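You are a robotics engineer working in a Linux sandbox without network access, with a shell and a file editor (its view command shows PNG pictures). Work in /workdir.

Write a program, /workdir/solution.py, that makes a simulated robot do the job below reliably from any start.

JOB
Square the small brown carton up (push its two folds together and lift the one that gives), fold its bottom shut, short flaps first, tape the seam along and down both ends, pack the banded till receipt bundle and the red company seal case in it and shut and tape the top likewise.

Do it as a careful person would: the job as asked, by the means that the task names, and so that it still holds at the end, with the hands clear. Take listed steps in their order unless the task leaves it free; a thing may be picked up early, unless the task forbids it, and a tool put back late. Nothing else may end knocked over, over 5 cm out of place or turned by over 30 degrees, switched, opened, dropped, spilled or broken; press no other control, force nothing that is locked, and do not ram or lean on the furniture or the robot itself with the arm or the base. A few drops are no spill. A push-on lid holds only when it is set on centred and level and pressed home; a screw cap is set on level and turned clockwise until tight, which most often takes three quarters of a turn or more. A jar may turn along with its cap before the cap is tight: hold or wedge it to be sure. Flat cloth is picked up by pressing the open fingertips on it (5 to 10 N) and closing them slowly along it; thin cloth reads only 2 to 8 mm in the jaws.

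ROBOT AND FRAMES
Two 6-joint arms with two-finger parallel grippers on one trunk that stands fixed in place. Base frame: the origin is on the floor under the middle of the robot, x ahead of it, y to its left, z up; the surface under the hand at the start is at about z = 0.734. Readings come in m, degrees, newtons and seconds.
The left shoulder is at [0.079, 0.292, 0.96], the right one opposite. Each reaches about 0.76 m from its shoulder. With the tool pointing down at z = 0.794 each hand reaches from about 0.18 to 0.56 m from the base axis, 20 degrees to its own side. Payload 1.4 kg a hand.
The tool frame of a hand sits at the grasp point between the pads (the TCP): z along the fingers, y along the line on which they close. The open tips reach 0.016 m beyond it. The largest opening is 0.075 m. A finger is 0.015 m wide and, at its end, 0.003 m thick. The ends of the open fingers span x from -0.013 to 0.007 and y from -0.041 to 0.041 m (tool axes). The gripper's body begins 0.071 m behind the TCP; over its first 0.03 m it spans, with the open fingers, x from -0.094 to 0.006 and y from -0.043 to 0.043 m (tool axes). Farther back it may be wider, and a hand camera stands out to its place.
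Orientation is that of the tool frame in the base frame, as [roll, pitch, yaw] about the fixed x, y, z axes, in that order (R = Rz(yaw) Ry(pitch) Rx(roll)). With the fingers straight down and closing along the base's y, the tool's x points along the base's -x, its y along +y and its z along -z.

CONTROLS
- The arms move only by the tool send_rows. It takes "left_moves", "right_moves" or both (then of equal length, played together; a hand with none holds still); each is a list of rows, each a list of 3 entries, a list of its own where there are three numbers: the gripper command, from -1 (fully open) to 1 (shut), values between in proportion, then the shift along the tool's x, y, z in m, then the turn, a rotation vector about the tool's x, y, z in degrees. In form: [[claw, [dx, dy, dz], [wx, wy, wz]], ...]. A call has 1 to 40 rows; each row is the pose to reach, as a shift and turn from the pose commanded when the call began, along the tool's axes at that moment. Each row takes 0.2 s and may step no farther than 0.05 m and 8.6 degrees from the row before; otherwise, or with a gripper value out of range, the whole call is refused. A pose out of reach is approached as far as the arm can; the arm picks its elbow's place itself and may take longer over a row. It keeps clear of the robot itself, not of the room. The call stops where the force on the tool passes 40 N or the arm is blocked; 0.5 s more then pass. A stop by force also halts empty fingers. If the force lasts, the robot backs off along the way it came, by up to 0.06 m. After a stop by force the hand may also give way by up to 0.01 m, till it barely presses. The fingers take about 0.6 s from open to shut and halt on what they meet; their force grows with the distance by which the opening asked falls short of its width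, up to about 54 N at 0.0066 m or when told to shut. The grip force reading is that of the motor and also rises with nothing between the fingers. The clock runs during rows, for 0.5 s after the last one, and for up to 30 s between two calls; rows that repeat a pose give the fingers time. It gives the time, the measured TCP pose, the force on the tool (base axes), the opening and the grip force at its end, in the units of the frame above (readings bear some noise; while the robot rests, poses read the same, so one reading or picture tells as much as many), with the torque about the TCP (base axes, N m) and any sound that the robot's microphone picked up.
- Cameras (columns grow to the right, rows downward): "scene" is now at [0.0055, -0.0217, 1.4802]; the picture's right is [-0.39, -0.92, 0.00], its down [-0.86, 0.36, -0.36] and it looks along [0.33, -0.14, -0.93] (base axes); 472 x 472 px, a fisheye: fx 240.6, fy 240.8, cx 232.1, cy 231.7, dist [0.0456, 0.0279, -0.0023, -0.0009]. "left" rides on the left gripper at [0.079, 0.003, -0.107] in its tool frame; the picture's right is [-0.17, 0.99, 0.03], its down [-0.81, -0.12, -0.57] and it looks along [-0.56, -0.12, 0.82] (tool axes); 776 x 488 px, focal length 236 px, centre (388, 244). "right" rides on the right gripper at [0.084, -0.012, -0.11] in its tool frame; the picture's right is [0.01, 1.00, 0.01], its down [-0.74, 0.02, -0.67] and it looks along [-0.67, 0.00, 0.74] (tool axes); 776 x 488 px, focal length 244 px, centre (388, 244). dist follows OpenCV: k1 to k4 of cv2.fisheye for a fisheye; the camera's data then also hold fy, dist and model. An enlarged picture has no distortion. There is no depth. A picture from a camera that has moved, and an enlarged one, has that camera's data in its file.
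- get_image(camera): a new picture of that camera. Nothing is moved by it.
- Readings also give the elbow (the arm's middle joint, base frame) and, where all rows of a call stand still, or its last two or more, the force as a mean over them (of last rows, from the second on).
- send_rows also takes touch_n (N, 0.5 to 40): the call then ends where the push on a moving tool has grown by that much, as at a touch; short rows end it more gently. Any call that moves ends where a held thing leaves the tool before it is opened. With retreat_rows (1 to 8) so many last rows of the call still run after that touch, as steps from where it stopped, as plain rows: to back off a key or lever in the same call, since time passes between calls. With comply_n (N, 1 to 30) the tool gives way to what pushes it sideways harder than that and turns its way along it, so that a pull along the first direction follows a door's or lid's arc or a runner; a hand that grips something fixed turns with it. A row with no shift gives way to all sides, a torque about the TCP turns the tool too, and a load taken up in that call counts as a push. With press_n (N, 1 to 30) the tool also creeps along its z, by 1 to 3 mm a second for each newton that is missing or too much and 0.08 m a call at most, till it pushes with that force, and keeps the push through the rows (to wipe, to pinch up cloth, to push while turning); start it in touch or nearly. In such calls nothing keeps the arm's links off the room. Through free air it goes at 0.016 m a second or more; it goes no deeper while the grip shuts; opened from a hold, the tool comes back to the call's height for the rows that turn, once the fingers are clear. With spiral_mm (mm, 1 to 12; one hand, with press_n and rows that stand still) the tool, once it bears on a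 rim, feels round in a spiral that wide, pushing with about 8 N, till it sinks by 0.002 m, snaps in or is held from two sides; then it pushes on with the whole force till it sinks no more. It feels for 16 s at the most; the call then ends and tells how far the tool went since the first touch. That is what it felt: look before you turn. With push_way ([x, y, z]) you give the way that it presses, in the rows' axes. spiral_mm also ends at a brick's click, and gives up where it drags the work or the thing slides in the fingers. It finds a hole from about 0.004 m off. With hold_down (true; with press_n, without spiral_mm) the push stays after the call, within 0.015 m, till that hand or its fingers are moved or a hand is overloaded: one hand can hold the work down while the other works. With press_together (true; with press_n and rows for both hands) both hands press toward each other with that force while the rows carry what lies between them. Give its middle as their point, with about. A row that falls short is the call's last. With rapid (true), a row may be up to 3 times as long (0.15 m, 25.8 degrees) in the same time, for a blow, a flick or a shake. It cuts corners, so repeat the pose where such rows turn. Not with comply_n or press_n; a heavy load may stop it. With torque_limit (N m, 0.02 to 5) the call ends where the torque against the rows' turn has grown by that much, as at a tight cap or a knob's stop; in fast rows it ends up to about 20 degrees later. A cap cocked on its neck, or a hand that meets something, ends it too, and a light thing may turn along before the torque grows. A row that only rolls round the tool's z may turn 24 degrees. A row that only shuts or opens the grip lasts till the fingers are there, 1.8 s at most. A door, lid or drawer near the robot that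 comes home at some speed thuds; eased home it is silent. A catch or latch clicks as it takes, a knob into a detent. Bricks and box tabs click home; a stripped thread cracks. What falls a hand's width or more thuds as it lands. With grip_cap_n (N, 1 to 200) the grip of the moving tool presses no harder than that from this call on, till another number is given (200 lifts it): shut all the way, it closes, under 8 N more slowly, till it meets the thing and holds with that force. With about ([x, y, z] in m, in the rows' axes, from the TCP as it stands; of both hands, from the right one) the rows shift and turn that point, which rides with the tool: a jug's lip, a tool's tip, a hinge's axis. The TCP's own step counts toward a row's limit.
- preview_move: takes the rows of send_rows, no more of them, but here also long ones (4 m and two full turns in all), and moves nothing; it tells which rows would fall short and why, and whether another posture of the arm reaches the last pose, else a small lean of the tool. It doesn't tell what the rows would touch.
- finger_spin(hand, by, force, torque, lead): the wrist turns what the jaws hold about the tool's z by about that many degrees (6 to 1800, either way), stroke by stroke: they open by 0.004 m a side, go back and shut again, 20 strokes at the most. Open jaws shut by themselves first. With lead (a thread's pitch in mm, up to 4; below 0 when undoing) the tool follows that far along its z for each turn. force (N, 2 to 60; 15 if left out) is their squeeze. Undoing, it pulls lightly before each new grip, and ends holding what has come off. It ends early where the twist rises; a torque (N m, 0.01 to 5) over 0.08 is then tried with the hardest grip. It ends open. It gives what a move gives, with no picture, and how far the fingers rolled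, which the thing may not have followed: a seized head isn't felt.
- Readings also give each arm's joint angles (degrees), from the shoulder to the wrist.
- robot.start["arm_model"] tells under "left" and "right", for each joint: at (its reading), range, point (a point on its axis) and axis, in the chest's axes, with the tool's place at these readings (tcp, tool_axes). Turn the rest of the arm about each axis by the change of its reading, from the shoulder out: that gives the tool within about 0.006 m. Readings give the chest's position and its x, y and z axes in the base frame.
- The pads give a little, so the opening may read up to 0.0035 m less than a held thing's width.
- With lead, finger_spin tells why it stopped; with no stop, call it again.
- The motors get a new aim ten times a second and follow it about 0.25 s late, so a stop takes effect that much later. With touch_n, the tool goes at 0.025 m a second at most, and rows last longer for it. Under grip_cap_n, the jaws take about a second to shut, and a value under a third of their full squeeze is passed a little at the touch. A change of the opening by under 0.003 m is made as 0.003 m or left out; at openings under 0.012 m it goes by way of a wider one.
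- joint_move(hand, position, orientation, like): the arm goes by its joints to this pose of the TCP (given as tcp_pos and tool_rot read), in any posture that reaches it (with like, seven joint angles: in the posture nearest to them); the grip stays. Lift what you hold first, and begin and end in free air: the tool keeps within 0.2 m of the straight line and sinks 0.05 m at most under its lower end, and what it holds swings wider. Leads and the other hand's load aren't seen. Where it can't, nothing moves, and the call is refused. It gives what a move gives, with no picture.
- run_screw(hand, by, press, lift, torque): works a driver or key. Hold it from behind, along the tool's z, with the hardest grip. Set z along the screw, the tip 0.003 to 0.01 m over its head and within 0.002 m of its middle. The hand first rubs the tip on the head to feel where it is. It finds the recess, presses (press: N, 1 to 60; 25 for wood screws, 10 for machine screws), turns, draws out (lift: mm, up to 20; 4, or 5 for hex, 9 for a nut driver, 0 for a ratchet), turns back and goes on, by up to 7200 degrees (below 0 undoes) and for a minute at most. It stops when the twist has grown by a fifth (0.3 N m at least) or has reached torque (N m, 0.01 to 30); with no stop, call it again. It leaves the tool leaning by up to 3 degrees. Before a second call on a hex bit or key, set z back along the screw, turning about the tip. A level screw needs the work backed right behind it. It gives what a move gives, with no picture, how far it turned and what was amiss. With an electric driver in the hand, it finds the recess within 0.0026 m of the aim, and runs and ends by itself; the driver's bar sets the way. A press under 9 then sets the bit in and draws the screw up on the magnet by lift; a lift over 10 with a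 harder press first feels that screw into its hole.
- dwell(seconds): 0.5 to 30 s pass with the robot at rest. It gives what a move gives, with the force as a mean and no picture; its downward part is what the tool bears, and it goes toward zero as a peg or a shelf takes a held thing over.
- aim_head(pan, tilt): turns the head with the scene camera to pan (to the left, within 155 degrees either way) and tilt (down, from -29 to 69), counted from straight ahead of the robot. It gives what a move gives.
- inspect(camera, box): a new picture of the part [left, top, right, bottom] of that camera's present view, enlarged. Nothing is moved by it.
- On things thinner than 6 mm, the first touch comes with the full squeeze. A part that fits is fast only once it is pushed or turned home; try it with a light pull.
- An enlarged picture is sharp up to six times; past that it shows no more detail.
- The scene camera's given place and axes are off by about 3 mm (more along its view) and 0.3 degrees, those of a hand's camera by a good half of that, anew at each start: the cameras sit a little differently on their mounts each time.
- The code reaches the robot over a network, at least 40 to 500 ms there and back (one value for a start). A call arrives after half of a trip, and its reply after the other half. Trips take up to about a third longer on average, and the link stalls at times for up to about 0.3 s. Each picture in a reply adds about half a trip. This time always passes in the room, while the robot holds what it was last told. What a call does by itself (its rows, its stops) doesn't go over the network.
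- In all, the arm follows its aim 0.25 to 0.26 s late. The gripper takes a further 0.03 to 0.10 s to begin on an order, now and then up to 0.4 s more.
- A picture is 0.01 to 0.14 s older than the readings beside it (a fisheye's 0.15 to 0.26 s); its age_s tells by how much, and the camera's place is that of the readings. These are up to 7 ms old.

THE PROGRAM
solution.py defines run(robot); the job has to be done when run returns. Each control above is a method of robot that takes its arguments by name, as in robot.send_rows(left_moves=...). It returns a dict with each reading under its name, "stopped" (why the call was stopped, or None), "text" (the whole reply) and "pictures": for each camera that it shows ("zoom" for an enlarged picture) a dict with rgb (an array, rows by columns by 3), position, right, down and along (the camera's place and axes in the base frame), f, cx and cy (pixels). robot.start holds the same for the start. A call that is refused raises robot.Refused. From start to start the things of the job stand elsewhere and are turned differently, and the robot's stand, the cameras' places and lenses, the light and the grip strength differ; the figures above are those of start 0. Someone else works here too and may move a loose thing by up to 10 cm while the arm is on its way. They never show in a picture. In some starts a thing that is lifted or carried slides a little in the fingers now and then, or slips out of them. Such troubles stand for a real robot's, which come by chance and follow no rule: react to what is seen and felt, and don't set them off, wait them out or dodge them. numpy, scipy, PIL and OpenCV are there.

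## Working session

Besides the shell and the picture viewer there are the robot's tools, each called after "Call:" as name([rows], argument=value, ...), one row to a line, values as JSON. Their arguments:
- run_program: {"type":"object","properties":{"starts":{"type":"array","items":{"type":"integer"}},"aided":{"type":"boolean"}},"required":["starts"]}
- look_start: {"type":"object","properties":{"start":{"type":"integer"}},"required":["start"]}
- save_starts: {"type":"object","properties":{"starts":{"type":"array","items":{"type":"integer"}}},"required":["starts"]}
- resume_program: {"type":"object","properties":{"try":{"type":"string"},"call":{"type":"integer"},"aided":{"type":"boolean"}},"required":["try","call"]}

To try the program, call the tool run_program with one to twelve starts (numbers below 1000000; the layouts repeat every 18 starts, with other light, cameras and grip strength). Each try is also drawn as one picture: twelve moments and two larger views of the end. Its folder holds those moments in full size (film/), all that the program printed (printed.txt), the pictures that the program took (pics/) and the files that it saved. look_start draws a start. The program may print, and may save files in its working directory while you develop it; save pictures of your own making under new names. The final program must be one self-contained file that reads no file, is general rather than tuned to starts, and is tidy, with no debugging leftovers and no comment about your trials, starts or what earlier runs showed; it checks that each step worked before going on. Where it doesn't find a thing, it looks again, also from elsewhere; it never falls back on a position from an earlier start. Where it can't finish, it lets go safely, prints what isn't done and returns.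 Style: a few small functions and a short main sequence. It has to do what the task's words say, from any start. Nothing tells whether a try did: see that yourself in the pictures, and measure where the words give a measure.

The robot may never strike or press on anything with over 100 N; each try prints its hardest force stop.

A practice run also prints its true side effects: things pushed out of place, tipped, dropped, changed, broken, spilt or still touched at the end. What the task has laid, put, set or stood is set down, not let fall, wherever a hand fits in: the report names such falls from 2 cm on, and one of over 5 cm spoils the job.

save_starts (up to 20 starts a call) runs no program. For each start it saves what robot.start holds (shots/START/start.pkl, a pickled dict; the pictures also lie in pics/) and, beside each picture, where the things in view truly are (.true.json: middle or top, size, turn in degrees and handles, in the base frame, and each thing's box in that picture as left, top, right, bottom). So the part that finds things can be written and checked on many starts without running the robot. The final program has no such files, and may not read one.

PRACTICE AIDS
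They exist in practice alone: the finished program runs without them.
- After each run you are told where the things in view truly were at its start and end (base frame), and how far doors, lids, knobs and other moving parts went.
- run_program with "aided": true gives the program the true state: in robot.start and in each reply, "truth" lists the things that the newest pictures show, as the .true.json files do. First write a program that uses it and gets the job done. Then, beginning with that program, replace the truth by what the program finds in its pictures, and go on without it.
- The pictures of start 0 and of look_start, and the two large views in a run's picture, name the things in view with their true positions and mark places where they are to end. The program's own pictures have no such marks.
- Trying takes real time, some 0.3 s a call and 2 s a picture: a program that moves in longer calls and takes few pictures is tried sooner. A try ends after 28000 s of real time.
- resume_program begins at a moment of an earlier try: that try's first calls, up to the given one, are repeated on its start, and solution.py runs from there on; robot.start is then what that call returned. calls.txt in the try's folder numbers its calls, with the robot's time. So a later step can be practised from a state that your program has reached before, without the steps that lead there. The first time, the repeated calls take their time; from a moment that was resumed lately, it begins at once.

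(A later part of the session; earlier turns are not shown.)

```bash
cd /workdir && cat dev/geo.py dev/plan.py
```

```text
"""Erects a flat carton, tapes its bottom, packs two things into it and tapes its top."""
from collections import namedtuple
from contextlib import suppress
from itertools import chain, combinations, pairwise, product

import cv2
import numpy as np
from scipy.spatial.transform import Rotation

X, Y, Z = np.eye(3)
SIDES = ('left', 'right')
WIDE, TIP = 0.075, 0.016


class Trouble(Exception):
    """A step has not worked."""


# ---------------------------------------------------------------- poses

def unit(v):
    return np.asarray(v, float) / np.linalg.norm(v)


def rot(axis, deg):
    return cv2.Rodrigues(unit(axis) * np.radians(deg))[0]


def rotvec(R):
    return np.degrees(Rotation.from_matrix(R).as_rotvec())


def pose(p=(0, 0, 0), R=np.eye(3)):
    T = np.eye(4)
    T[:3, :3], T[:3, 3] = R, p
    return T


def nudge(d):
    """The pose of a shift in mm and a turn in degrees."""
    return pose(np.divide(d[:3], 1000), cv2.Rodrigues(np.radians(d[3:]))[0])


def axes(z, x):
    z = unit(z)
    x = unit(x - z * np.dot(x, z))
    return np.column_stack([x, np.cross(z, x), z])


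def inv(T):
    return pose(-T[:3, :3].T @ T[:3, 3], T[:3, :3].T)


def at(T, p):
    return np.asarray(p, float) @ T[:3, :3].T + T[:3, 3]


def shifted(T, d):
    return pose(T[:3, 3] + d, T[:3, :3])


def above(T, height):
    return shifted(T, Z * height)


def backed(T, distance):
    return T @ pose(-Z * distance)


def blend(A, B, t):
    turn = np.radians(rotvec(A[:3, :3].T @ B[:3, :3]))
    return pose(A[:3, 3] + t * (B[:3, 3] - A[:3, 3]), A[:3, :3] @ cv2.Rodrigues(t * turn)[0])


def gap(A, B):
    return np.linalg.norm(A[:3, 3] - B[:3, 3]), np.linalg.norm(rotvec(A[:3, :3].T @ B[:3, :3]))


def tips(T):
    return at(T, Z * TIP)


def span(A, B):
    return np.linalg.norm(tips(A) - tips(B))


def hand(point, away, pitch=0, lean=0):
    """The fingertips on a point, the camera opposite to `away`: pitched toward that way, then leaned about it."""
    R = rot(away, lean) @ rot(np.cross(away, Z), pitch) @ axes(-Z, -away)
    return pose(point - R[:, 2] * TIP, R)


# ---------------------------------------------------------------- arms

BASE = {'left': np.array([0.06, 0.3, 0.96]), 'right': np.array([0.06, -0.3, 0.96])}
LIMITS = np.array([[-148, 148], [-88, 118], [2, 175], [-88, 88], [-88, 88], [-118, 118]], float)
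UPPER, FORE, BEND, WRIST, HAND = 0.264, 0.2523, 13.76, 0.074, np.array([0.0445, 0, 0.166])
STIFFNESS = np.array([80, 80, 80, 10, 10, 10])
LAG, SAG, PLAY = np.array([0.62, 1.37, 0.98, 0.7, 1.0, 0.75]), np.array([0, 0.15, 0.15, 0.25, 0, 0]), 0.19
PARKED = {'left': np.array([60, -10, 100, 80, 0, 0.]), 'right': np.array([-70, -10, 100, 80, 0, 0.])}


def joints(side, T):
    """Joint angles (pan, shoulder, elbow, pitch, yaw, roll) and the stretch, 1 at the end of the reach."""
    R = T[:3, :3]
    w = T[:3, 3] - R @ HAND - BASE[side]
    pan = np.arctan2(w[1], w[0])
    out, across = np.array([np.cos(pan), np.sin(pan), 0]), np.array([-np.sin(pan), np.cos(pan), 0])
    pitch, yaw = np.arctan2(R[:, 2] @ out, R[2, 2]) % (2 * np.pi), np.arcsin(np.clip(R[:, 2] @ across, -1, 1))
    unrolled = out * np.cos(pitch) - Z * np.sin(pitch)
    roll = np.arctan2(-unrolled @ R[:, 1], unrolled @ R[:, 0])
    r, h = w @ out - 0.02 - WRIST * np.sin(pitch), w[2] - WRIST * np.cos(pitch)
    elbow = np.arccos(np.clip((r * r + h * h - UPPER ** 2 - FORE ** 2) / (2 * UPPER * FORE), -1, 1))
    shoulder = np.arctan2(r, h) - np.arctan2(FORE * np.sin(elbow), UPPER + FORE * np.cos(elbow))
    q = np.degrees([pan, shoulder, elbow, pitch - shoulder - elbow, yaw, roll]) + [0, 0, BEND, -BEND, 0, 0]
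    return q, np.hypot(r, h) / (UPPER + FORE)


def tool(side, q):
    """The pose of the tool at these joint angles."""
    slopes = np.radians([q[1], q[1] + q[2] - BEND, q[1] + q[2] + q[3]])
    lengths, pan = np.array([UPPER, FORE, WRIST]), rot(Z, q[0])
    R = pan @ rot(Y, q[1] + q[2] + q[3]) @ rot(X, -q[4]) @ rot(Z, q[5])
    return pose(BASE[side] + pan @ [0.02 + lengths @ np.sin(slopes), 0, lengths @ np.cos(slopes)] + R @ HAND, R)


def bent(side, T, change):
    return tool(side, joints(side, T)[0] + change)


def arc(side, A, B):
    """Poses from one to the other with all joints turning evenly; they crowd at the end, for a soft stop."""
    a, b = joints(side, A)[0], joints(side, B)[0]
    return [tool(side, a + t * (b - a)) for t in (*np.linspace(0, 0.95, 9), 0.98, 0.993, 1)]


def margin(side, T):
    """Degrees left to the nearest joint limit, or their like to the robot's own body; below 0 out of reach."""
    q, stretch = joints(side, T)
    beyond = np.maximum(abs(at(T, [[0, 0, 0], [0.084, 0, -0.122], -HAND])) - [0.14, 0.38, 0.9], 0)
    body = (np.linalg.norm(beyond, axis=1) - [0.04, 0.035, 0.072]).min()
    return min((q - LIMITS[:, 0]).min(), (LIMITS[:, 1] - q).min(), (0.975 - stretch) * 250, body * 400)


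def levers(side, q, point):
    """How a point of the tool moves with each joint, in metres a radian."""
    return (np.array([at(tool(side, q + d), point) for d in np.eye(6)]) - at(tool(side, q), point)) / np.radians(1)


def loaded(side, T, force, point=(0, 0, TIP)):
    """The pose to ask for, so that the soft arm stands at T while this point of the tool pushes with the force."""
    q, stretch = joints(side, T)
    if stretch >= 1 or not np.any(force):
        return T
    return tool(side, q + np.degrees(levers(side, q, point) @ force / STIFFNESS))


def ease(side, way):
    return min(margin(side, T) for T in way)


def easiest_of(side, choices, way):
    """The first choice whose way lies well within reach, else the best."""
    tried = []
    for choice in choices:
        tried.append((ease(side, way(choice)), choice))
        if tried[-1][0] > 10:
            break
    return max(tried, key=lambda t: t[0])[1]


def easiest(side, ways):
    return easiest_of(side, ways, list)


class Rig:
    """Both arms. Poses are true ones: the joints' errors and their friction are made up for."""

    def __init__(self, robot):
        self.robot, self.last = robot, robot.dwell(seconds=0.5)
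        self.error = {s: np.zeros(9) for s in SIDES}
        self.lead = {s: np.zeros(6) for s in SIDES}
        self.jaws = {s: WIDE for s in SIDES}
        self.sent, self.goal = {}, {}
        for side in SIDES:
            self.restart(side)

    def reading(self, side):
        R = Rotation.from_euler('xyz', self.last[side + '_tool_rot'], degrees=True).as_matrix()
        return pose(self.last[side + '_tcp_pos'], R)

    def angles(self, side):
        """The joint angles with the gears' play, which the hand's weight or the last move has taken up."""
        q = joints(side, self.reading(side))[0]
        wrist = np.tanh(levers(side, q, [-0.035, 0, -0.105])[3:, 2] / 0.012)
        return q - PLAY * np.r_[self.lead[side][0] / LAG[0], 0, 0, wrist]

    def where(self, side, angles=None):
        angles = self.angles(side) if angles is None else angles
        return shifted(tool(side, angles + self.error[side][:6]), self.error[side][6:])

    def lag(self, side, T):
        """By how much the joints fall short of a pose."""
        return joints(side, T)[0] - joints(side, self.where(side))[0]

    def opening(self, side):
        return self.last[side + '_opening']

    def restart(self, side):
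        """Makes the commanded pose a known one."""
        self.sent[side] = self.reading(side)
        with suppress(self.robot.Refused):
            self.last = self.robot.joint_move(hand=side, position=self.last[side + '_tcp_pos'],
                                              orientation=self.last[side + '_tool_rot'])
        self.goal[side], self.lead[side] = self.where(side), np.zeros(6)

    def row(self, side, T):
        old, new = (joints(side, shifted(U, -self.error[side][6:]))[0] for U in (self.goal[side], T))
        self.goal[side], self.lead[side] = T, np.clip(self.lead[side] + 3 * (new - old), -LAG, LAG)
        return tool(side, np.clip(new - self.error[side][:6] + self.lead[side] - SAG, *(LIMITS + [0.5, -0.5]).T))

    def send(self, aims):
        steps = {s: [inv(self.sent[s]) @ aim[s] for aim in aims] for s in aims[0]}
        rows = {s + '_moves': [[1 - 2 * self.jaws[s] / WIDE, D[:3, 3].tolist(), rotvec(D[:3, :3]).tolist()]
                               for D in steps[s]] for s in steps}
        try:
            self.last = self.robot.send_rows(**rows)
        except self.robot.Refused as refusal:
            self.last = dict(self.last, stopped=str(refusal))
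        self.sent.update(aims[-1])
        trouble = self.last['stopped'] or 'short by' in self.last['text'] and 'an arm falls short'
        if trouble:
            note('short', self.last['text'])
            for side in SIDES if self.last['stopped'] else aims[0]:
                self.restart(side)
            raise Trouble(trouble)

    def move(self, left=None, right=None, speed=0.15, spin=30):
        """Takes one hand or both through poses; lists of equal length are played together."""
        ways = {s: list(np.reshape(w, (-1, 4, 4))) for s, w in zip(SIDES, (left, right)) if w is not None}
        if min(ease(s, w) for s, w in ways.items()) < -6:
            raise Trouble('a place is out of reach')
        ways = {s: [self.goal[s], *w, w[-1]] for s, w in ways.items()}
        aims = [{s: self.sent[s] for s in ways}]
        for i in range(min(map(len, ways.values())) - 1):
            count = int(np.max([np.divide(gap(*w[i:i + 2]), (speed / 5, spin / 5)) for w in ways.values()])) + 1
            for t in np.arange(1, count + 1) / count:
                old, new = aims[-1], {s: self.row(s, blend(*w[i:i + 2], t)) for s, w in ways.items()}
                parts = int(np.max([np.divide(gap(old[s], new[s]), (0.049, 8.4)) for s in ways])) + 1
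                aims += [{s: blend(old[s], new[s], (k + 1) / parts) for s in ways} for k in range(parts)]
        for first in range(1, len(aims), 40):
            self.send(aims[first:first + 40])

    def swing(self, left=None, right=None):
        """Takes one hand or both to a pose by the joints."""
        self.move(**{s: arc(s, self.goal[s], T)[1:] for s, T in zip(SIDES, (left, right)) if T is not None}, speed=0.22, spin=40)

    def grip(self, **widths):
        """Sets the jaws. Letting a thing go may end the call early, so it is then sent again."""
        self.jaws.update(widths)
        for _ in range(2):
            with suppress(Trouble):
                return self.send([{s: self.sent[s] for s in widths}] * 3)

    def take(self, **widths):
        self.grip(**dict.fromkeys(widths, 0))
        self.check_hold(**widths)

    def require(self, fact, otherwise):
        if not fact:
            raise Trouble(otherwise)

    def check_hold(self, **widths):
        for side, width in widths.items():
            self.require(width / 4 < self.opening(side) < width + 0.012, f'the {side} hand does not hold what it should')

    def park(self, *sides):
        self.swing(**{s: tool(s, PARKED[s]) for s in sides or SIDES})

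# ---------------------------------------------------------------- places

def patch(start, end, half_width):
    return np.array(list(product(np.linspace(start, end, 11), np.linspace(-half_width, half_width, 7), [0])))


FLAT_ROOM, LYING_ROOM = patch(-0.18, 0.18, 0.125), patch(-0.21, 0.3, 0.125)
STANDING_ROOM, GUN_ROOM, ITEM_ROOM = patch(-0.107, 0.107, 0.077), patch(-0.15, 0.15, 0.06), patch(-0.07, 0.07, 0.045)


class Rehearsal:
    """Stands in for the robot and notes how near their limits the moves would take the arms."""

    gun_weight, gun_grip = GUN_WEIGHT, WORK_GRIP

    def __init__(self, floor):
        self.floor, self.ease, self.jaws, self.goal = floor, np.inf, {}, {}

    def allow(self, leeway):
        self.ease = min(self.ease, leeway)
        if self.ease <= self.floor:
            raise Trouble('there is a better place')

    def move(self, left=None, right=None, **pace):
        for side, way in zip(SIDES, (left, right)):
            for T in np.reshape([] if way is None else way, (-1, 4, 4)):
                self.allow(margin(side, T))
                self.goal[side] = T

    def approach(self, thing, left=None, right=None):
        self.move(left, right)

    def where(self, side):
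        return self.goal[side]

    def lag(self, side, T):
        return np.zeros(6)

    def opening(self, side):
        return 0

    def seen_from(self, side, thing):
        return thing

    swing = move

    def __getattr__(self, name):
        return lambda *args, **kwargs: None


def distances(mask):
    """For each cell, how deep it lies in the mask; below 0 outside."""
    inner, outer = (cv2.distanceTransform(np.uint8(m), cv2.DIST_L2, 5) for m in (mask, ~mask))
    return (inner - outer) * CELL


def room_of(thing, room):
    return silhouette(GRID.shape, [cells(at(ground(thing), room))]) > 0


def best_place(wish, turns, room, top, taken, moves):
    """A place near the wish with room around it and the moves within reach."""
    clear, inside, best = distances(~taken), distances(top > 0), (-30, wish)
    steps = np.arange(-0.24, 0.25, 0.01)
    for cost, dx, dy, turn in sorted((np.linalg.norm(np.multiply(d, [25, 25, 0.1])), *d) for d in product(steps, steps, turns)):
        place = wish._replace(x=wish.x + dx, y=wish.y + dy, yaw=wish.yaw + turn)
        whole, core = cells(at(ground(place), [[room], [room * 0.45]]))
        space = min(400 * sample(clear, whole).min(), 300 * sample(inside, core).min(), 6)
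        with suppress(Trouble):
            rehearsal = Rehearsal(best[0] + cost + 0.5)
            rehearsal.allow(space)
            moves(rehearsal, place)
            best = rehearsal.ease - cost, place
    note('place', best, wish)
    return best[1]


def past_shoulder(carton):
    """How far the seam points past the left shoulder. The gun's handle needs that room beside the left arm."""
    return at(inv(ground(carton)), BASE['left'])[1]


def work_standing(job, place):
    job.allow(150 * (past_shoulder(place) - 0.035))
    for carton in (place._replace(under=90), place):
        tape(job, carton)
        fold(job, carton, (LEFT, RIGHT), 165)
        fold(job, carton, (BACK, FRONT), 90)
        for flap in range(4):
            draw(job, carton, place, flap, CREASING)
    pack(job, Bundle(0.4, 0.2, place.z), place._replace(under=90), 0.01)
    true_up(job, place._replace(skew=60), place)


def work_lying(job, place, standing):
    stand_up(job, place._replace(skew=60), standing)
    square(job, place)
    carry(job, standing, place, 90)


def work_gun(job, place):
    for grip in (WORK_GRIP, CARRY_GRIP):
        lift_gun(job, place, grip)


def plan(picture, carton, gun):
    """Where the carton is to stand and to lie, and where the gun is to wait."""
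    note('plan', picture, carton, gun)
    top, bare = table_top(picture, carton.z)
    loose = cv2.dilate(silhouette(top.shape, shadows(picture, carton) + shadows(picture, gun)) | room_of(gun, GUN_ROOM), np.ones((15, 15)))
    taken = opened(top > bare + loose, 7)
    standing = best_place(Carton(0.43, -0.14, carton.z, -45, 0, 90), range(-8, 3, 2), STANDING_ROOM, top,
                          taken | room_of(gun, GUN_ROOM), work_standing)
    lying = best_place(Carton(*standing[:3], -100), range(-30, 31, 10), LYING_ROOM, top, taken,
                       lambda job, place: work_lying(job, place, standing))
    taken |= room_of(carton, FLAT_ROOM) | room_of(lying, LYING_ROOM) | room_of(standing, FLAT_ROOM)
    return standing, lying, best_place(Gun(0.42, -0.56, gun.z, 40), range(-30, 31, 10), GUN_ROOM, top, taken, work_gun)


def nearer_place(picture, carton, item):
    """A bare spot where a thing can be set down as it is held, and taken anew with an upright hand."""
    (top, bare), pitch = table_top(picture, carton.z), grip_on(item)[1]
    return best_place(placed(item, (0.38, 0.25, carton.z, 0)), range(-60, 61, 30), ITEM_ROOM, top,
                      opened(top > bare, 7) | room_of(carton, FLAT_ROOM),
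                      lambda job, place: job.move(left=[on_item(place, pitch), on_item(place, 0)]))
```

```bash
cd /workdir && cat dev/moves.py dev/job.py
```

```text
# ---------------------------------------------------------------- moves on the carton

PITCHES, CREASING = (20, 30, 40, 50, 60), (15, 30, 46, 33, 20)


def hovering(way, height):
    return [above(way[0], height), *way, above(way[-1], height)]


def slide(job, carton, place):
    """Drags, under the fingertips, that end of the flat carton which is the farther from its place."""
    ends = ([at(ground(state), [along, 0, 2 * CARD]) for state in (carton, place)] for along in (0.12, -0.12))
    start, end = max(ends, key=lambda pair: np.linalg.norm(pair[1] - pair[0]))
    away, push = unit((start - BASE['right']) * [1, 1, 0]), 2.5 * unit(end - start) - 5 * Z
    before, first, last, after = easiest('right', (hovering([hand(p, rot(Z, turn) @ away, pitch) for p in (start, end)], 0.08)
                                                   for turn in (0, -80, 80) for pitch in (0, 10, 20)))
    job.jaws['right'] = 0.01
    job.approach(carton, right=before)
    job.move(right=[first, loaded('right', first, -5 * Z), loaded('right', last, push), last, after], speed=0.07)


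def at_fold(side, carton, pitch, skew=0, force=0, weight=0, out=0, up=0):
    """The fingertips against the fold on their own side. The left ones climb the wall, to keep the wrist above the goods."""
    G, wall = ground(carton), rot(Y, -skew) @ X
    diagonal, climb = X * LONG + wall * SHORT, wall * np.interp(skew, [48, 100], [0, 0.04])
    fold, push = X * (skew / 2400 - (LONG + SHORT) / 2), unit(diagonal) * force
    out += 0.006 * np.sin(np.radians(pitch))
    if side == 'left':
        T = hand(fold + climb + [-out - 0.002, 0, 0.003 + up], Y, pitch, -np.interp(skew, [48, 115], [35, 50]))
        push = push * X - Z * 0.4 * force
    else:
        T, push = hand(fold + diagonal + [out + 0.0035, 0, 0.005 + up], Y, pitch, 47), -push
    return loaded(side, G @ T, G[:3, :3] @ push - Z * weight)


def square(job, carton):
    """Pushes the folds together and lifts the right one, past square, since the card springs back.
    The tips only meet the folds at their creases while they bear on the table."""
    def poses(side, pitch, stations):
        return [at_fold(side, carton, pitch, *station) for station in stations]

    def way(side, *stations):
        return poses(side, pitches[side], stations)

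    def hands(*stations):
        return [way(side, *stations) for side in SIDES]

    first, last = (0, 0, 0, 0.012, 0.08), (55, 0, 0, 0.03, 0.06)
    pitches = {s: easiest_of(s, range(0, 31, 5), lambda p: poses(s, p, [first, (20, 16), [120], last])) for s in SIDES}
    job.jaws.update(left=0, right=0.005)
    job.approach(carton, *(way[0] for way in hands(first)))
    job.move(*hands((0, 0, 0, 0.012, 0.01)), speed=0.1)
    job.move(*hands((0, 0, 2, 0.012)), speed=0.04)
    job.move(way('left', (0, 7, 5, 0.01)), way('right', (0, 13, 4.5, -0.008)), speed=0.04)
    for force in range(13, 23, 2):
        job.move(way('left', (0, force - 5, 5, 0.01)), way('right', (20, force, 1, -0.008)), speed=0.025)
        note('square', job, carton, force)
        job.require(span(job.where('right'), job.goal['right']) > 0.012, 'a fold has slipped off the fingertips')
        if span(*map(job.where, SIDES)) < 0.356:
            break
    else:
        job.move(*hands((5, 6, 2), [0], (0, 0, 0, 0.015)), speed=0.04)
        raise Trouble('the carton does not give')
    job.move(*hands(*((a, np.interp(a, [36, 60], [force - 3, 6]), 1) for a in range(36, 121, 12))), speed=0.05)
    job.move(*hands((95, 2), [70], (55, 0, 0, 0.02), last), speed=0.07)


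def on_flap(carton, flap, angle, pitch, along=0, reach=0.055):
    """A hand with the flap between its fingertips."""
    return hinge(carton, flap) @ pose(R=rot(X, INWARD[flap] * angle)) @ hand([along, 0, reach], X, pitch)


def stand_up(job, carton, place):
    """Takes the lying carton by its uppermost near flap and stands it up at its place."""
    def way(pitch):
        poses = [on_flap(between(carton, place, t), BACK, 18 * t - 30, pitch, -0.02, 0.048) for t in np.linspace(0.1, 1, 7)]
        before, first = (pose(on_flap(carton, BACK, carton.back, pitch, -0.02, reach)[:3, 3],
                              on_flap(carton, BACK, slant, pitch)[:3, :3]) for reach, slant in ((0.068, -48), (0.048, -37)))
        return [above(before, 0.07), before, first, *(above(T, 0.01) for T in poses), poses[-1]]

    poses = easiest('left', map(way, PITCHES[1:]))
    job.jaws['left'] = WIDE
    job.approach(carton, left=poses[0])
    job.move(left=poses[1:3], speed=0.08)
    job.jaws['left'] = 0
    job.move(left=poses[3], speed=0.06)
    job.take(left=CARD)
    job.move(left=poses[4:], speed=0.08)
    job.grip(left=0.04)
    job.move(left=above(poses[-1], 0.08))


def true_up(job, carton, place):
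    """Twists the standing carton by two flaps well past square, so that it comes back to square at its place."""
    def way(flap, along, pitch):
        return hovering([on_flap(state, flap, carton[6 + flap], pitch, along) for state in states], 0.07)

    twisted = place._replace(y=place.y - 0.05, yaw=place.yaw - 35, skew=142)
    states = [between(*ends, t) for ends in pairwise((carton, twisted, place, twisted, place)) for t in np.linspace(0, 1, 5)]
    left = easiest('left', (way(BACK, -0.04, pitch) for pitch in PITCHES))
    right = easiest('right', (way(RIGHT, 0, pitch) for pitch in PITCHES))
    job.jaws.update(left=0.05, right=0.05)
    job.approach(carton, left[0], right[0])
    job.move(left[1], right[1], speed=0.08)
    job.take(left=CARD, right=CARD)
    job.move(left[2:-1], right[2:-1], speed=0.08, spin=20)
    job.grip(left=0.04, right=0.04)
    job.move(left[-1], right[-1])


def draw(job, carton, place, flap, angles):
    """Takes a flap, draws the carton by it to its place, and there leans the flap to these angles."""
    side, first, there = SIDES[flap % 2], carton[6 + flap], placed(carton, place)
    stations = [(carton, first, 0.125), (carton, first, 0.055), *((there, a, 0.055) for a in (first, *angles)),
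                (there, angles[-1], 0.11), (there, angles[-1] / 2, 0.125)]
    way = easiest(side, ([on_flap(state, flap, angle, pitch, along, reach) for state, angle, reach in stations]
                         for along in ([0] if flap % 2 else [-0.02, -0.06]) for pitch in PITCHES))
    job.jaws[side] = 0.05 if first < 30 else 0.035
    job.approach(carton, **{side: way[0]})
    job.move(**{side: way[1]}, speed=0.08)
    job.take(**{side: CARD})
    job.move(**{side: way[2:-2]}, speed=0.08, spin=20)
    job.grip(**{side: 0.035})
    job.move(**{side: way[-2:]})


def against_flap(side, carton, flap, angle, force=0, up=0):
    """The shut fingertips on the outer face of a flap. Deep in the carton the hand has to be nearly upright."""
    H, R = hinge(carton, flap), rot(X, INWARD[flap] * angle)
    inward, reach = -INWARD[flap] * R[:, 1], np.interp(angle, [50, 150], [0.06, 0.035])
    point = R[:, 2] * reach - inward * 0.003 + [-0.022, 0, up]
    lean = INWARD[flap] * np.interp(angle, [20, 90, 160], [-45, -25, -4])
    T, = easiest(side, ([H @ hand(point, X, pitch, lean)] for pitch in range(6, 7 if angle > 100 else 61, 4)))
    return loaded(side, T, H[:3, :3] @ inward * force)


def fold(job, carton, flaps, angle):
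    """Pushes two facing flaps in at once, so that the two pushes cancel; a hand that lags behind is led farther."""
    def hands(*how):
        return [against_flap(side, carton, flap, *how) for side, flap in zip(SIDES, flaps)]

    job.jaws.update(left=0, right=0)
    job.approach(carton, *hands(-10, 0, 0.07))
    job.move(*zip(hands(-10), hands(15)), speed=0.1)
    lead = np.zeros((2, 6))
    for step, force in zip([*np.linspace(30, angle, 9), angle, angle], (3, 3.5, 4, 4.5, 5, 5, 5.5, 6, 7.5, 7.5, 7.5)):
        job.move(*map(bent, SIDES, hands(step, force), lead), speed=0.05)
        lead = np.clip(lead + [0.8 * lag for lag in map(job.lag, SIDES, hands(step))], -6, 6)
    note('tips', job, hands(angle), carton, lead)
    left, right = (tips(job.where(side)) - tips(T) for side, T in zip(SIDES, hands(angle)))
    job.move(*zip(*map(hands, np.linspace(angle, 30, 6)), hands(10, 0, 0.07)), speed=0.1)
    job.require(max(abs(left[2]), abs(right[2]), np.linalg.norm(left - right) / 2) < 0.008, 'the flaps have not gone all the way')


def at_end(side, carton, across, lean, pitch, force=0, out=0, up=0):
    """An open hand with the pad of its lower finger on the carton's end, near the top."""
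    M, sign = middle(carton), -1 if side == 'left' else 1
    R, pad = rot(Z, carton.yaw) @ rot(X, pitch) @ hand(0, Y, 0, sign * lean)[:3, :3], np.array([0, -sign * WIDE / 2, TIP])
    T = pose(at(M, [sign * (0.107 + out), across, 0.033]) + Z * up - R @ pad, R)
    return loaded(side, T, (0.12 * Z - sign * M[:3, 0]) * force, pad)


def carry(job, carton, place, tip):
    """Takes the shut carton between two pads to its place. Held off its middle, it tips away from the robot."""
    def poses(side, tilt, stations):
        return [at_end(side, between(carton, there, min(1, 1.3 * t))._replace(tip=-tip * t), -0.055 * tip / 90, *tilt, *how)
                for t, *how in stations]

    def hands(*stations):
        return [poses(side, tilts[side], stations) for side in SIDES]

    first, last, there = (0, 0, 0.02, 0.05), (1, 0, 0.03, 0.05), placed(carton, place)
    tilts = {s: easiest_of(s, product((33, 26, 20), PITCHES), lambda t: poses(s, t, [first, [0.6], [1], last])) for s in SIDES}
    job.jaws.update(left=WIDE, right=WIDE)
    job.approach(carton, *(way[0] for way in hands(first)))
    job.move(*hands((0, 0, 0.02), [0], (0, 4)), speed=0.05)
    job.move(*hands(*((t, 4, 0, 0.012 * (t < 0.8)) for t in np.linspace(0, 1, 10))), speed=0.05)
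    job.move(*hands([1], (1, 0, 0.025), last), speed=0.07)


# ---------------------------------------------------------------- moves with the gun and the goods

HANDLE, GUN_WEIGHT, GUN_MIDDLE = 0.022, 5, np.array([0.02, 0, 0.025])
BRACKET, GRIP_DEPTH = np.array([0.07, 0, -0.118]), 0.016
WORK_GRIP = pose([-0.05, -0.018, 0.028], axes(rot(Y, -25) @ -Z, X))
CARRY_GRIP = WORK_GRIP @ pose(R=rot(Z, 180))


def with_gun(job, G, grip, push=(0, 0, 0)):
    """The pose to ask for, so that the gun hangs at G and its roller pushes with that force."""
    T = loaded('right', G @ grip, Z * job.gun_weight, at(inv(grip), GUN_MIDDLE))
    return loaded('right', T, push, at(inv(grip), ROLLER))


def lift_gun(job, gun, grip):
    """Picks the gun up and weighs it."""
    job.jaws['right'] = 0.06
    job.approach(gun, right=above(ground(gun) @ grip, 0.08))
    job.move(right=ground(gun) @ grip, speed=0.08)
    job.take(right=HANDLE)
    job.move(right=with_gun(job, ground(gun), grip), speed=0.06)
    for G in (above(ground(gun), height) for height in (0.03, 0.045)):
        job.move(right=with_gun(job, G, grip), speed=0.06)
        job.weigh_gun(G @ grip, at(inv(grip), GUN_MIDDLE))


def set_gun(job, gun, grip):
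    job.check_hold(right=HANDLE)
    job.swing(right=with_gun(job, above(ground(gun), 0.04), grip))
    job.move(right=[with_gun(job, ground(gun), grip), ground(gun) @ grip], speed=0.05)
    job.grip(right=0.06)
    job.move(right=above(ground(gun) @ grip, 0.08))


def on_seam(job, carton, along, up, slope, across=0.003, push=(0, 0, 0)):
    """The gun with its roller in the plane of the seam, its handle rising by the slope."""
    M = middle(carton)
    G = M @ pose([along, across, TOP + up], axes(-Y, rot(Y, slope) @ X)) @ pose(-ROLLER)
    return with_gun(job, G, job.gun_grip, M[:3, :3] @ push)


def tape(job, carton, offset=0):
    """Rolls tape up one end, along the seam and down the other end, and cuts it; the left hand holds the flaps down."""
    def roll(*stations, push=(0, 0, 0), speed=0.03):
        job.move(right=[on_seam(job, track, *station, push=push) for station in stations], speed=speed)

    track = placed(carton, (*at(ground(carton), Y * offset), carton.yaw))
    beside = middle(carton) @ hand([-0.072, 0.058, TOP], rot(Z, -50) @ X, 60)
    ready = on_seam(job, carton, 0.15, 0.03, 75)
    aside = bent('right', ready, [-30, 0, 0, 0, 0, 0])
    job.swing(right=aside)
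    try:
        hold_shut(job, carton)
        job.swing(right=ready)
        job.look_at_gun()
        roll((0.145, -0.058, 92), (0.119, -0.058, 92), speed=0.06)
        roll((0.119, -0.058, 92), (0.119, -0.016, 92), push=-4.5 * X)
        roll((0.122, -0.01, 92), (0.122, 0.016, 92), (0.105, 0.016, 90), speed=0.06)
        roll((0.105, 0.01, 90), (0.06, 0.01, 88), push=-5 * Z)
        job.move(left=above(job.where('left'), 0.02))
        job.jaws['left'] = 0.012
        job.move(left=[above(beside, 0.03), beside, loaded('left', beside, -16 * Z)], speed=0.06)
        roll((0, 0.01, 72, 0.007), (-0.1, 0.01, 42, 0.011), push=-5 * Z)
        roll((-0.105, 0.016, 38), (-0.135, 0.014, 30), (-0.135, -0.013, 30), (-0.119, -0.013, 32), speed=0.06)
        roll((-0.119, -0.013, 32), push=4 * X)
        roll((-0.137, -0.013, 32), (-0.137, -0.028, 32), (-0.119, -0.028, 32), speed=0.06)
        roll((-0.119, -0.028, 32), (-0.119, -0.046, 35), (-0.119, -0.061, 41), push=4 * X)
        roll((-0.119, -0.058, 60), push=3 * X)
        roll((-0.135, -0.05, 60), speed=0.1)
    finally:
        roller = at(job.where('right') @ inv(job.gun_grip), ROLLER)
        with suppress(Trouble):
            job.move(right=above(job.goal['right'], middle(carton)[2, 3] + TOP + 0.045 - roller[2]), speed=0.1)
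        job.move(right=ready, speed=0.1)
        job.move(left=[job.where('left'), backed(job.where('left'), 0.02), bent('left', beside, [0, -10, 0, 0, 0, 0])], speed=0.08)
        job.swing(right=aside)


def on_item(item, pitch, lean=0):
    """A hand over a thing and on it, near one of its ends, so that the two fit into the carton together."""
    depth = GRIP_DEPTH + item.width / 4 * np.tan(np.radians(abs(lean)))
    T = ground(item) @ hand([-0.028, 0, item.height - depth], X, pitch, lean)
    return backed(T, 0.08), T


def grip_on(item):
    """The thing, one way round or the other, and the least pitch and lean at which the hand reaches it."""
    tilts = sorted(product(range(-10, 51, 10), range(-24, 25, 8)), key=lambda t: t[0] + 2 * abs(t[1]))
    grips = ((item._replace(yaw=item.yaw + turn), *tilt) for tilt in tilts for turn in (0, 180))
    return easiest_of('left', grips, lambda grip: on_item(*grip))


def pick_up(job, item):
    item, *tilt = grip_on(item)
    job.jaws['left'] = min(WIDE, item.width + 0.03)
    job.approach(item, left=on_item(item, *tilt)[0])
    hover, pick = on_item(placed(item, job.seen_from('left', item)), *tilt)
    job.move(left=[hover, pick], speed=0.06)
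    job.take(left=item.width)
    return hover, pick


def bring_near(job, item, place):
    over, down = on_item(placed(item, place), grip_on(item)[1])
    job.move(left=[pick_up(job, item)[0], over], speed=0.1)
    job.check_hold(left=item.width)
    job.move(left=down, speed=0.06)
    job.grip(left=WIDE)
    job.move(left=over)


def pack(job, item, carton, floor):
    """Sets a thing into the carton, across its middle, with the hand's camera above the flaps."""
    def inside(lean, up):
        edge = pose([-item.width / 2, up / 20, floor + up], rot(Y, -lean))
        T = edge @ hand([item.width / 2, -0.031, item.height - GRIP_DEPTH], Y, -10)
        return [ground(carton) @ above(T, max(0, 0.183 - at(T, BRACKET)[2]))]

    def aloft(T, slack):
        T = pose(T[:3, 3], bent('left', T, [0, 0, 0, -slack, 0, 0])[:3, :3])
        return [above(T, carton.z + 0.225 - at(T @ inv(pick), shape(item)[0])[:, 2].min())]

    hover, pick = pick_up(job, item)
    mouth, place = (easiest('left', (inside(lean, up) for lean in range(0, 41, 2)))[0] for up in (0.13, 0))
    *way, over = (easiest('left', (aloft(T, slack) for slack in range(0, 31, 5)))[0] for T in arc('left', hover, mouth))
    job.move(left=[hover, *way], speed=0.12)
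    try:
        job.approach(carton, left=over)
    except Trouble:
        job.check_hold(left=item.width)
        job.move(left=[*way[::-1], hover, pick], speed=0.08)
        raise
    job.check_hold(left=item.width)
    job.move(left=[bent('left', T, job.lag('left', over)) for T in (mouth, place)], speed=0.06)
    job.grip(left=min(WIDE, job.opening('left') + 0.022))
    job.move(left=[mouth, over], speed=0.1)


def hold_shut(job, carton):
    """Presses both long flaps down, with one finger of the left hand on each."""
    def across(state, pitch):
        return middle(state) @ hand([-0.06, 0, TOP], X, pitch)

    pitch = easiest_of('left', PITCHES[1:], lambda p: hovering([across(carton, p)], 0.09))
    job.jaws['left'] = WIDE
    job.approach(carton, left=above(across(carton, pitch), 0.09) @ pose(Y * 0.02))
    job.move(left=above(across(carton, pitch), 0.075), speed=0.04)
    down = across(job.seen_from('left', carton), pitch)
    job.move(left=[above(down, 0.065), down, loaded('left', down, -16 * Z)], speed=0.05)
    held = placed(carton, job.seen_from('scene', carton))
    job.require(is_at(held, carton, 0.012, 6) and abs(job.where('left') - down)[2, 3] < 0.018, 'the flaps are not both down')

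# ---------------------------------------------------------------- the job

class Job(Rig):
    """The arms, the cameras and what is known of the things."""

    def __init__(self, robot):
        super().__init__(robot)
        self.eye, self.gun_weight, self.gun_grip = Eye(self), GUN_WEIGHT, WORK_GRIP
        self.carton = self.standing = self.lying = self.gun = self.gun_home = self.gun_stand = None

    def approach(self, thing, left=None, right=None):
        """Goes near a thing and makes sure that it is still there; where the arms hide it, they make way once."""
        back = dict(self.goal)
        self.swing(left, right)
        if not self.eye.still_there(thing):
            self.swing(**back)
            if not self.eye.still_there(thing):
                raise Trouble(f'the {name_of(thing)} has been moved')
            self.swing(left, right)

    def attempt(self, moves, *args):
        """Makes the moves and clears the view. Tells whether they went through."""
        try:
            moves(self, *args)
            self.park()
            return True
        except Trouble as trouble:
            print(f'{moves.__name__}: {trouble}')
            self.let_go()
            return False

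    def let_go(self):
        self.grip(**{s: min(WIDE, self.opening(s) + 0.012) for s in SIDES})
        for side in SIDES:
            self.restart(side)
            with suppress(Trouble):
                self.move(**{side: easiest(side, [[backed(self.where(side), d)] for d in (0.1, 0.05, 0)])})
                self.swing(**{side: bent(side, self.goal[side], [0, -15, 0, 0, 0, 0])})
        self.park()

    def weigh_gun(self, aim, point):
        """Corrects the gun's weight by how far its middle, a point of the tool, hangs below its aim."""
        give = levers('right', joints('right', aim)[0], point)[:, 2] ** 2 @ (1 / STIFFNESS)
        self.gun_weight = np.clip(self.gun_weight + (at(aim, point) - at(self.where('right'), point))[2] / give, 2, 9)
        note('weight', self)

    def look_at_gun(self):
        self.gun_grip = self.eye.true_grip(WORK_GRIP)

    def seen_from(self, camera, thing):
        _, share, seen = fit(self.eye.picture(camera) if camera in SIDES else self.eye.zoom(thing), thing)
        note('hand', share, seen, thing)
        return seen if share > 0.4 else thing

    def see_carton(self, *guesses):
        self.carton = self.eye.find([self.carton, *guesses], range(-45, 46, 5))
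        return self.carton

    def see_gun(self, *guesses):
        self.gun = self.eye.find([self.gun, *guesses], range(-180, 180, 6))
        return self.gun

    def see_item(self, item):
        return self.eye.find([search(self.eye.picture(), type(item)(*item[:3]), range(0, 180, 8), 0.15)], range(0, 180, 8))


def tries(count):
    yield from range(count)
    raise Trouble(f'{count} tries have failed')


def calibrate(job):
    """Finds the flat carton and sets the arms and cameras right by pictures of it."""
    job.park()
    for _ in tries(3):
        guess = search(job.eye.picture(), Carton(0.4, -0.1, TABLE, -90), range(-85, 90, 5), 1)
        carton = job.eye.find([guess], range(-45, 46, 5))
        pictures = [job.eye.zoom(carton)]
        for side in SIDES:
            pictures += job.eye.look_round(side, carton, 8)
        if job.eye.still_there(carton):
            job.carton, share = job.eye.calibrate(pictures, carton)
            note('survey', job, None, pictures, share)
            if share > 0.4:
                return


def choose_places(job):
    overview = job.eye.picture()
    job.gun = search(overview, Gun(0.45, -0.55, job.carton.z, 0), range(-180, 180, 6), 0.3)
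    job.gun_home = job.see_gun()
    job.standing, job.lying, job.gun_stand = plan(overview, job.see_carton(), job.gun)


def carry_gun(job, place):
    lift_gun(job, job.gun, CARRY_GRIP)
    set_gun(job, place, CARRY_GRIP)


def put_gun(job, place):
    for _ in tries(5):
        if is_at(job.see_gun(place), place, 0.025, 8):
            return
        job.attempt(carry_gun, place)


def get_ready(job):
    calibrate(job)
    choose_places(job)
    put_gun(job, job.gun_stand)


def square_up(job):
    for _ in tries(9):
        carton = job.see_carton(job.lying, job.carton._replace(skew=60))
        if carton.skew > 40:
            return
        if is_at(carton, job.lying, 0.02, 8):
            job.attempt(square, carton)
        else:
            job.attempt(slide, carton, job.lying)


def stand(job):
    for _ in tries(4):
        place = placed(job.carton, job.standing, tip=0, back=-12)
        if job.see_carton(place).tip == 0:
            return
        job.attempt(stand_up, job.carton, place)


def make_true(job):
    for _ in tries(4):
        if abs(job.see_carton(placed(job.carton, job.standing, skew=90)).skew - 90) < 4:
            return
        job.attempt(true_up, job.carton, job.standing)


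def with_flaps(carton, flaps, angle):
    return carton._replace(**{carton._fields[6 + flap]: angle for flap in flaps})


def in_place(job):
    """The standing carton, put back first if it has strayed from its place."""
    for _ in range(3):
        carton = job.see_carton()
        if is_at(carton, job.standing, 0.022, 9) and past_shoulder(carton) > 0.012:
            return carton
        if carton.back < 65:
            job.attempt(draw, carton, job.standing, BACK, [carton.back])
        else:
            job.attempt(carry, carton, job.standing, 0)
    return job.see_carton()


def fold_pair(job, flaps, push_to, rest):
    """Breaks the creases of two facing flaps, then pushes both in. Tells whether that has worked."""
    for flap in flaps:
        if job.carton[6 + flap] < 13:
            if job.attempt(draw, job.carton, job.standing, flap, CREASING):
                job.carton = with_flaps(job.carton, [flap], CREASING[-1])
            if job.see_carton()[6 + flap] < 13:
                return False
    done = job.attempt(fold, in_place(job), flaps, push_to)
    job.carton = with_flaps(job.carton, flaps if done else [], rest)
    job.see_carton()
    return done


def fold_shut(job):
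    """The short flaps are pushed well past level, or they would spring back and bar the long ones."""
    for _ in tries(6):
        if fold_pair(job, (LEFT, RIGHT), 165, 90) and fold_pair(job, (BACK, FRONT), 90, 46):
            return


def use_gun(job, carton, offset):
    lift_gun(job, job.gun, WORK_GRIP)
    try:
        tape(job, carton, offset)
    finally:
        set_gun(job, job.gun_stand, WORK_GRIP)


def is_taped(job, carton):
    """Whether the seam and both ends are yellower all along the tape's way than beside it."""
    def covered(picture, points):
        seen = placed(carton, fit(picture, carton)[2])
        lanes = at(middle(seen), np.add(points, np.multiply.outer([[0], [-0.045], [0.045]], Y)))
        yellow = sample(np.add(*tints(picture)[:2]), project(picture, lanes))
        note('lane', picture, yellow[0] - yellow[1:].max(0))
        return (yellow[0] - yellow[1:].max(0) > 0.1).all()

    end = np.array([[0.107, 0, TOP - down] for down in (0.019, 0.036, 0.054)])
    if not covered(job.eye.zoom(carton), [*end * [-1, 1, 1], *np.linspace([-0.095, 0, TOP], [0.095, 0, TOP], 20)]):
        return False
    job.jaws['right'] = WIDE
    job.swing(right=middle(carton) @ hand([0.18, -0.07, 0.09], unit(Y - X), 20, -15))
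    picture = job.eye.picture('right')
    job.park()
    return covered(picture, end)


def tape_seam(job):
    """Where a pass leaves gaps, the next one runs a little to one side."""
    for count in tries(6):
        put_gun(job, job.gun_stand)
        job.attempt(use_gun, in_place(job), (0, 0.008, -0.008)[count % 3])
        if is_taped(job, job.see_carton(with_flaps(job.carton, range(4), 90))):
            return


def turn_over(job):
    lying = job.lying._replace(skew=90, under=90)
    for _ in tries(4):
        if job.see_carton(lying).tip:
            return
        job.attempt(carry, job.carton, lying, 90)


def is_packed(job, item):
    """Whether the thing shows through the carton's mouth."""
    picture = job.eye.zoom(job.see_carton())
    rim = at(middle(job.carton), list(product((-0.09, 0.09), (-0.06, 0.06), [HINGES[FRONT] + FLAP])))
    mouth, whole = (covered_by(picture, pieces) for pieces in ([rim], shape(placed(item, job.carton))))
    note('item', item)
    note('lane', picture, (colour_of(item)(picture)[mouth] > 0.7).sum() / whole.sum())
    return (colour_of(item)(picture)[mouth] > 0.7).sum() > 0.1 * whole.sum()


def pack_item(job, item, floor):
    """A thing that only a slanting hand reaches would hang askew in the carton, so it is brought nearer first."""
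    for count in tries(6):
        item = job.see_item(item)
        if grip_on(item)[1] > 10 * count:
            place = nearer_place(job.eye.picture(), job.carton, item)
            item = place if job.attempt(bring_near, item, place) else item
        else:
            job.attempt(pack, item, in_place(job), floor)
            if is_packed(job, item):
                return item


def pack_goods(job):
    tray, floor = search(job.eye.picture(), Tray(0.5, 0.2, job.carton.z), range(0, 180, 8), 0.25), 2 * CARD
    red = tints(job.eye.zoom(tray))[0]
    job.eye.red = np.median(red[red > 0.35])
    for kind in (Bundle, Case):
        floor += pack_item(job, kind(tray.x, tray.y, tray.z + 0.004), floor).height


def return_gun(job):
    put_gun(job, job.gun_home)


STEPS = {'find the things': [get_ready],
         'square the carton up': [square_up, stand, make_true],
         'fold the bottom shut': [fold_shut],
         'tape the bottom': [tape_seam],
         'pack the goods': [turn_over, stand, pack_goods],
         'fold the top shut': [fold_shut],
         'tape the top': [tape_seam],
         'put the tape gun back': [return_gun]}


def run(robot):
    job, to_do = Job(robot), list(STEPS)
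    try:
        while to_do:
            for step in STEPS[to_do[0]]:
                step(job)
            to_do.pop(0)
    except Trouble as trouble:
        with suppress(Trouble):
            job.let_go()
            if job.gun_home:
                return_gun(job)
                to_do.pop()
        print(f'Given up: {trouble}. Not done: {", ".join(to_do)}.')
```

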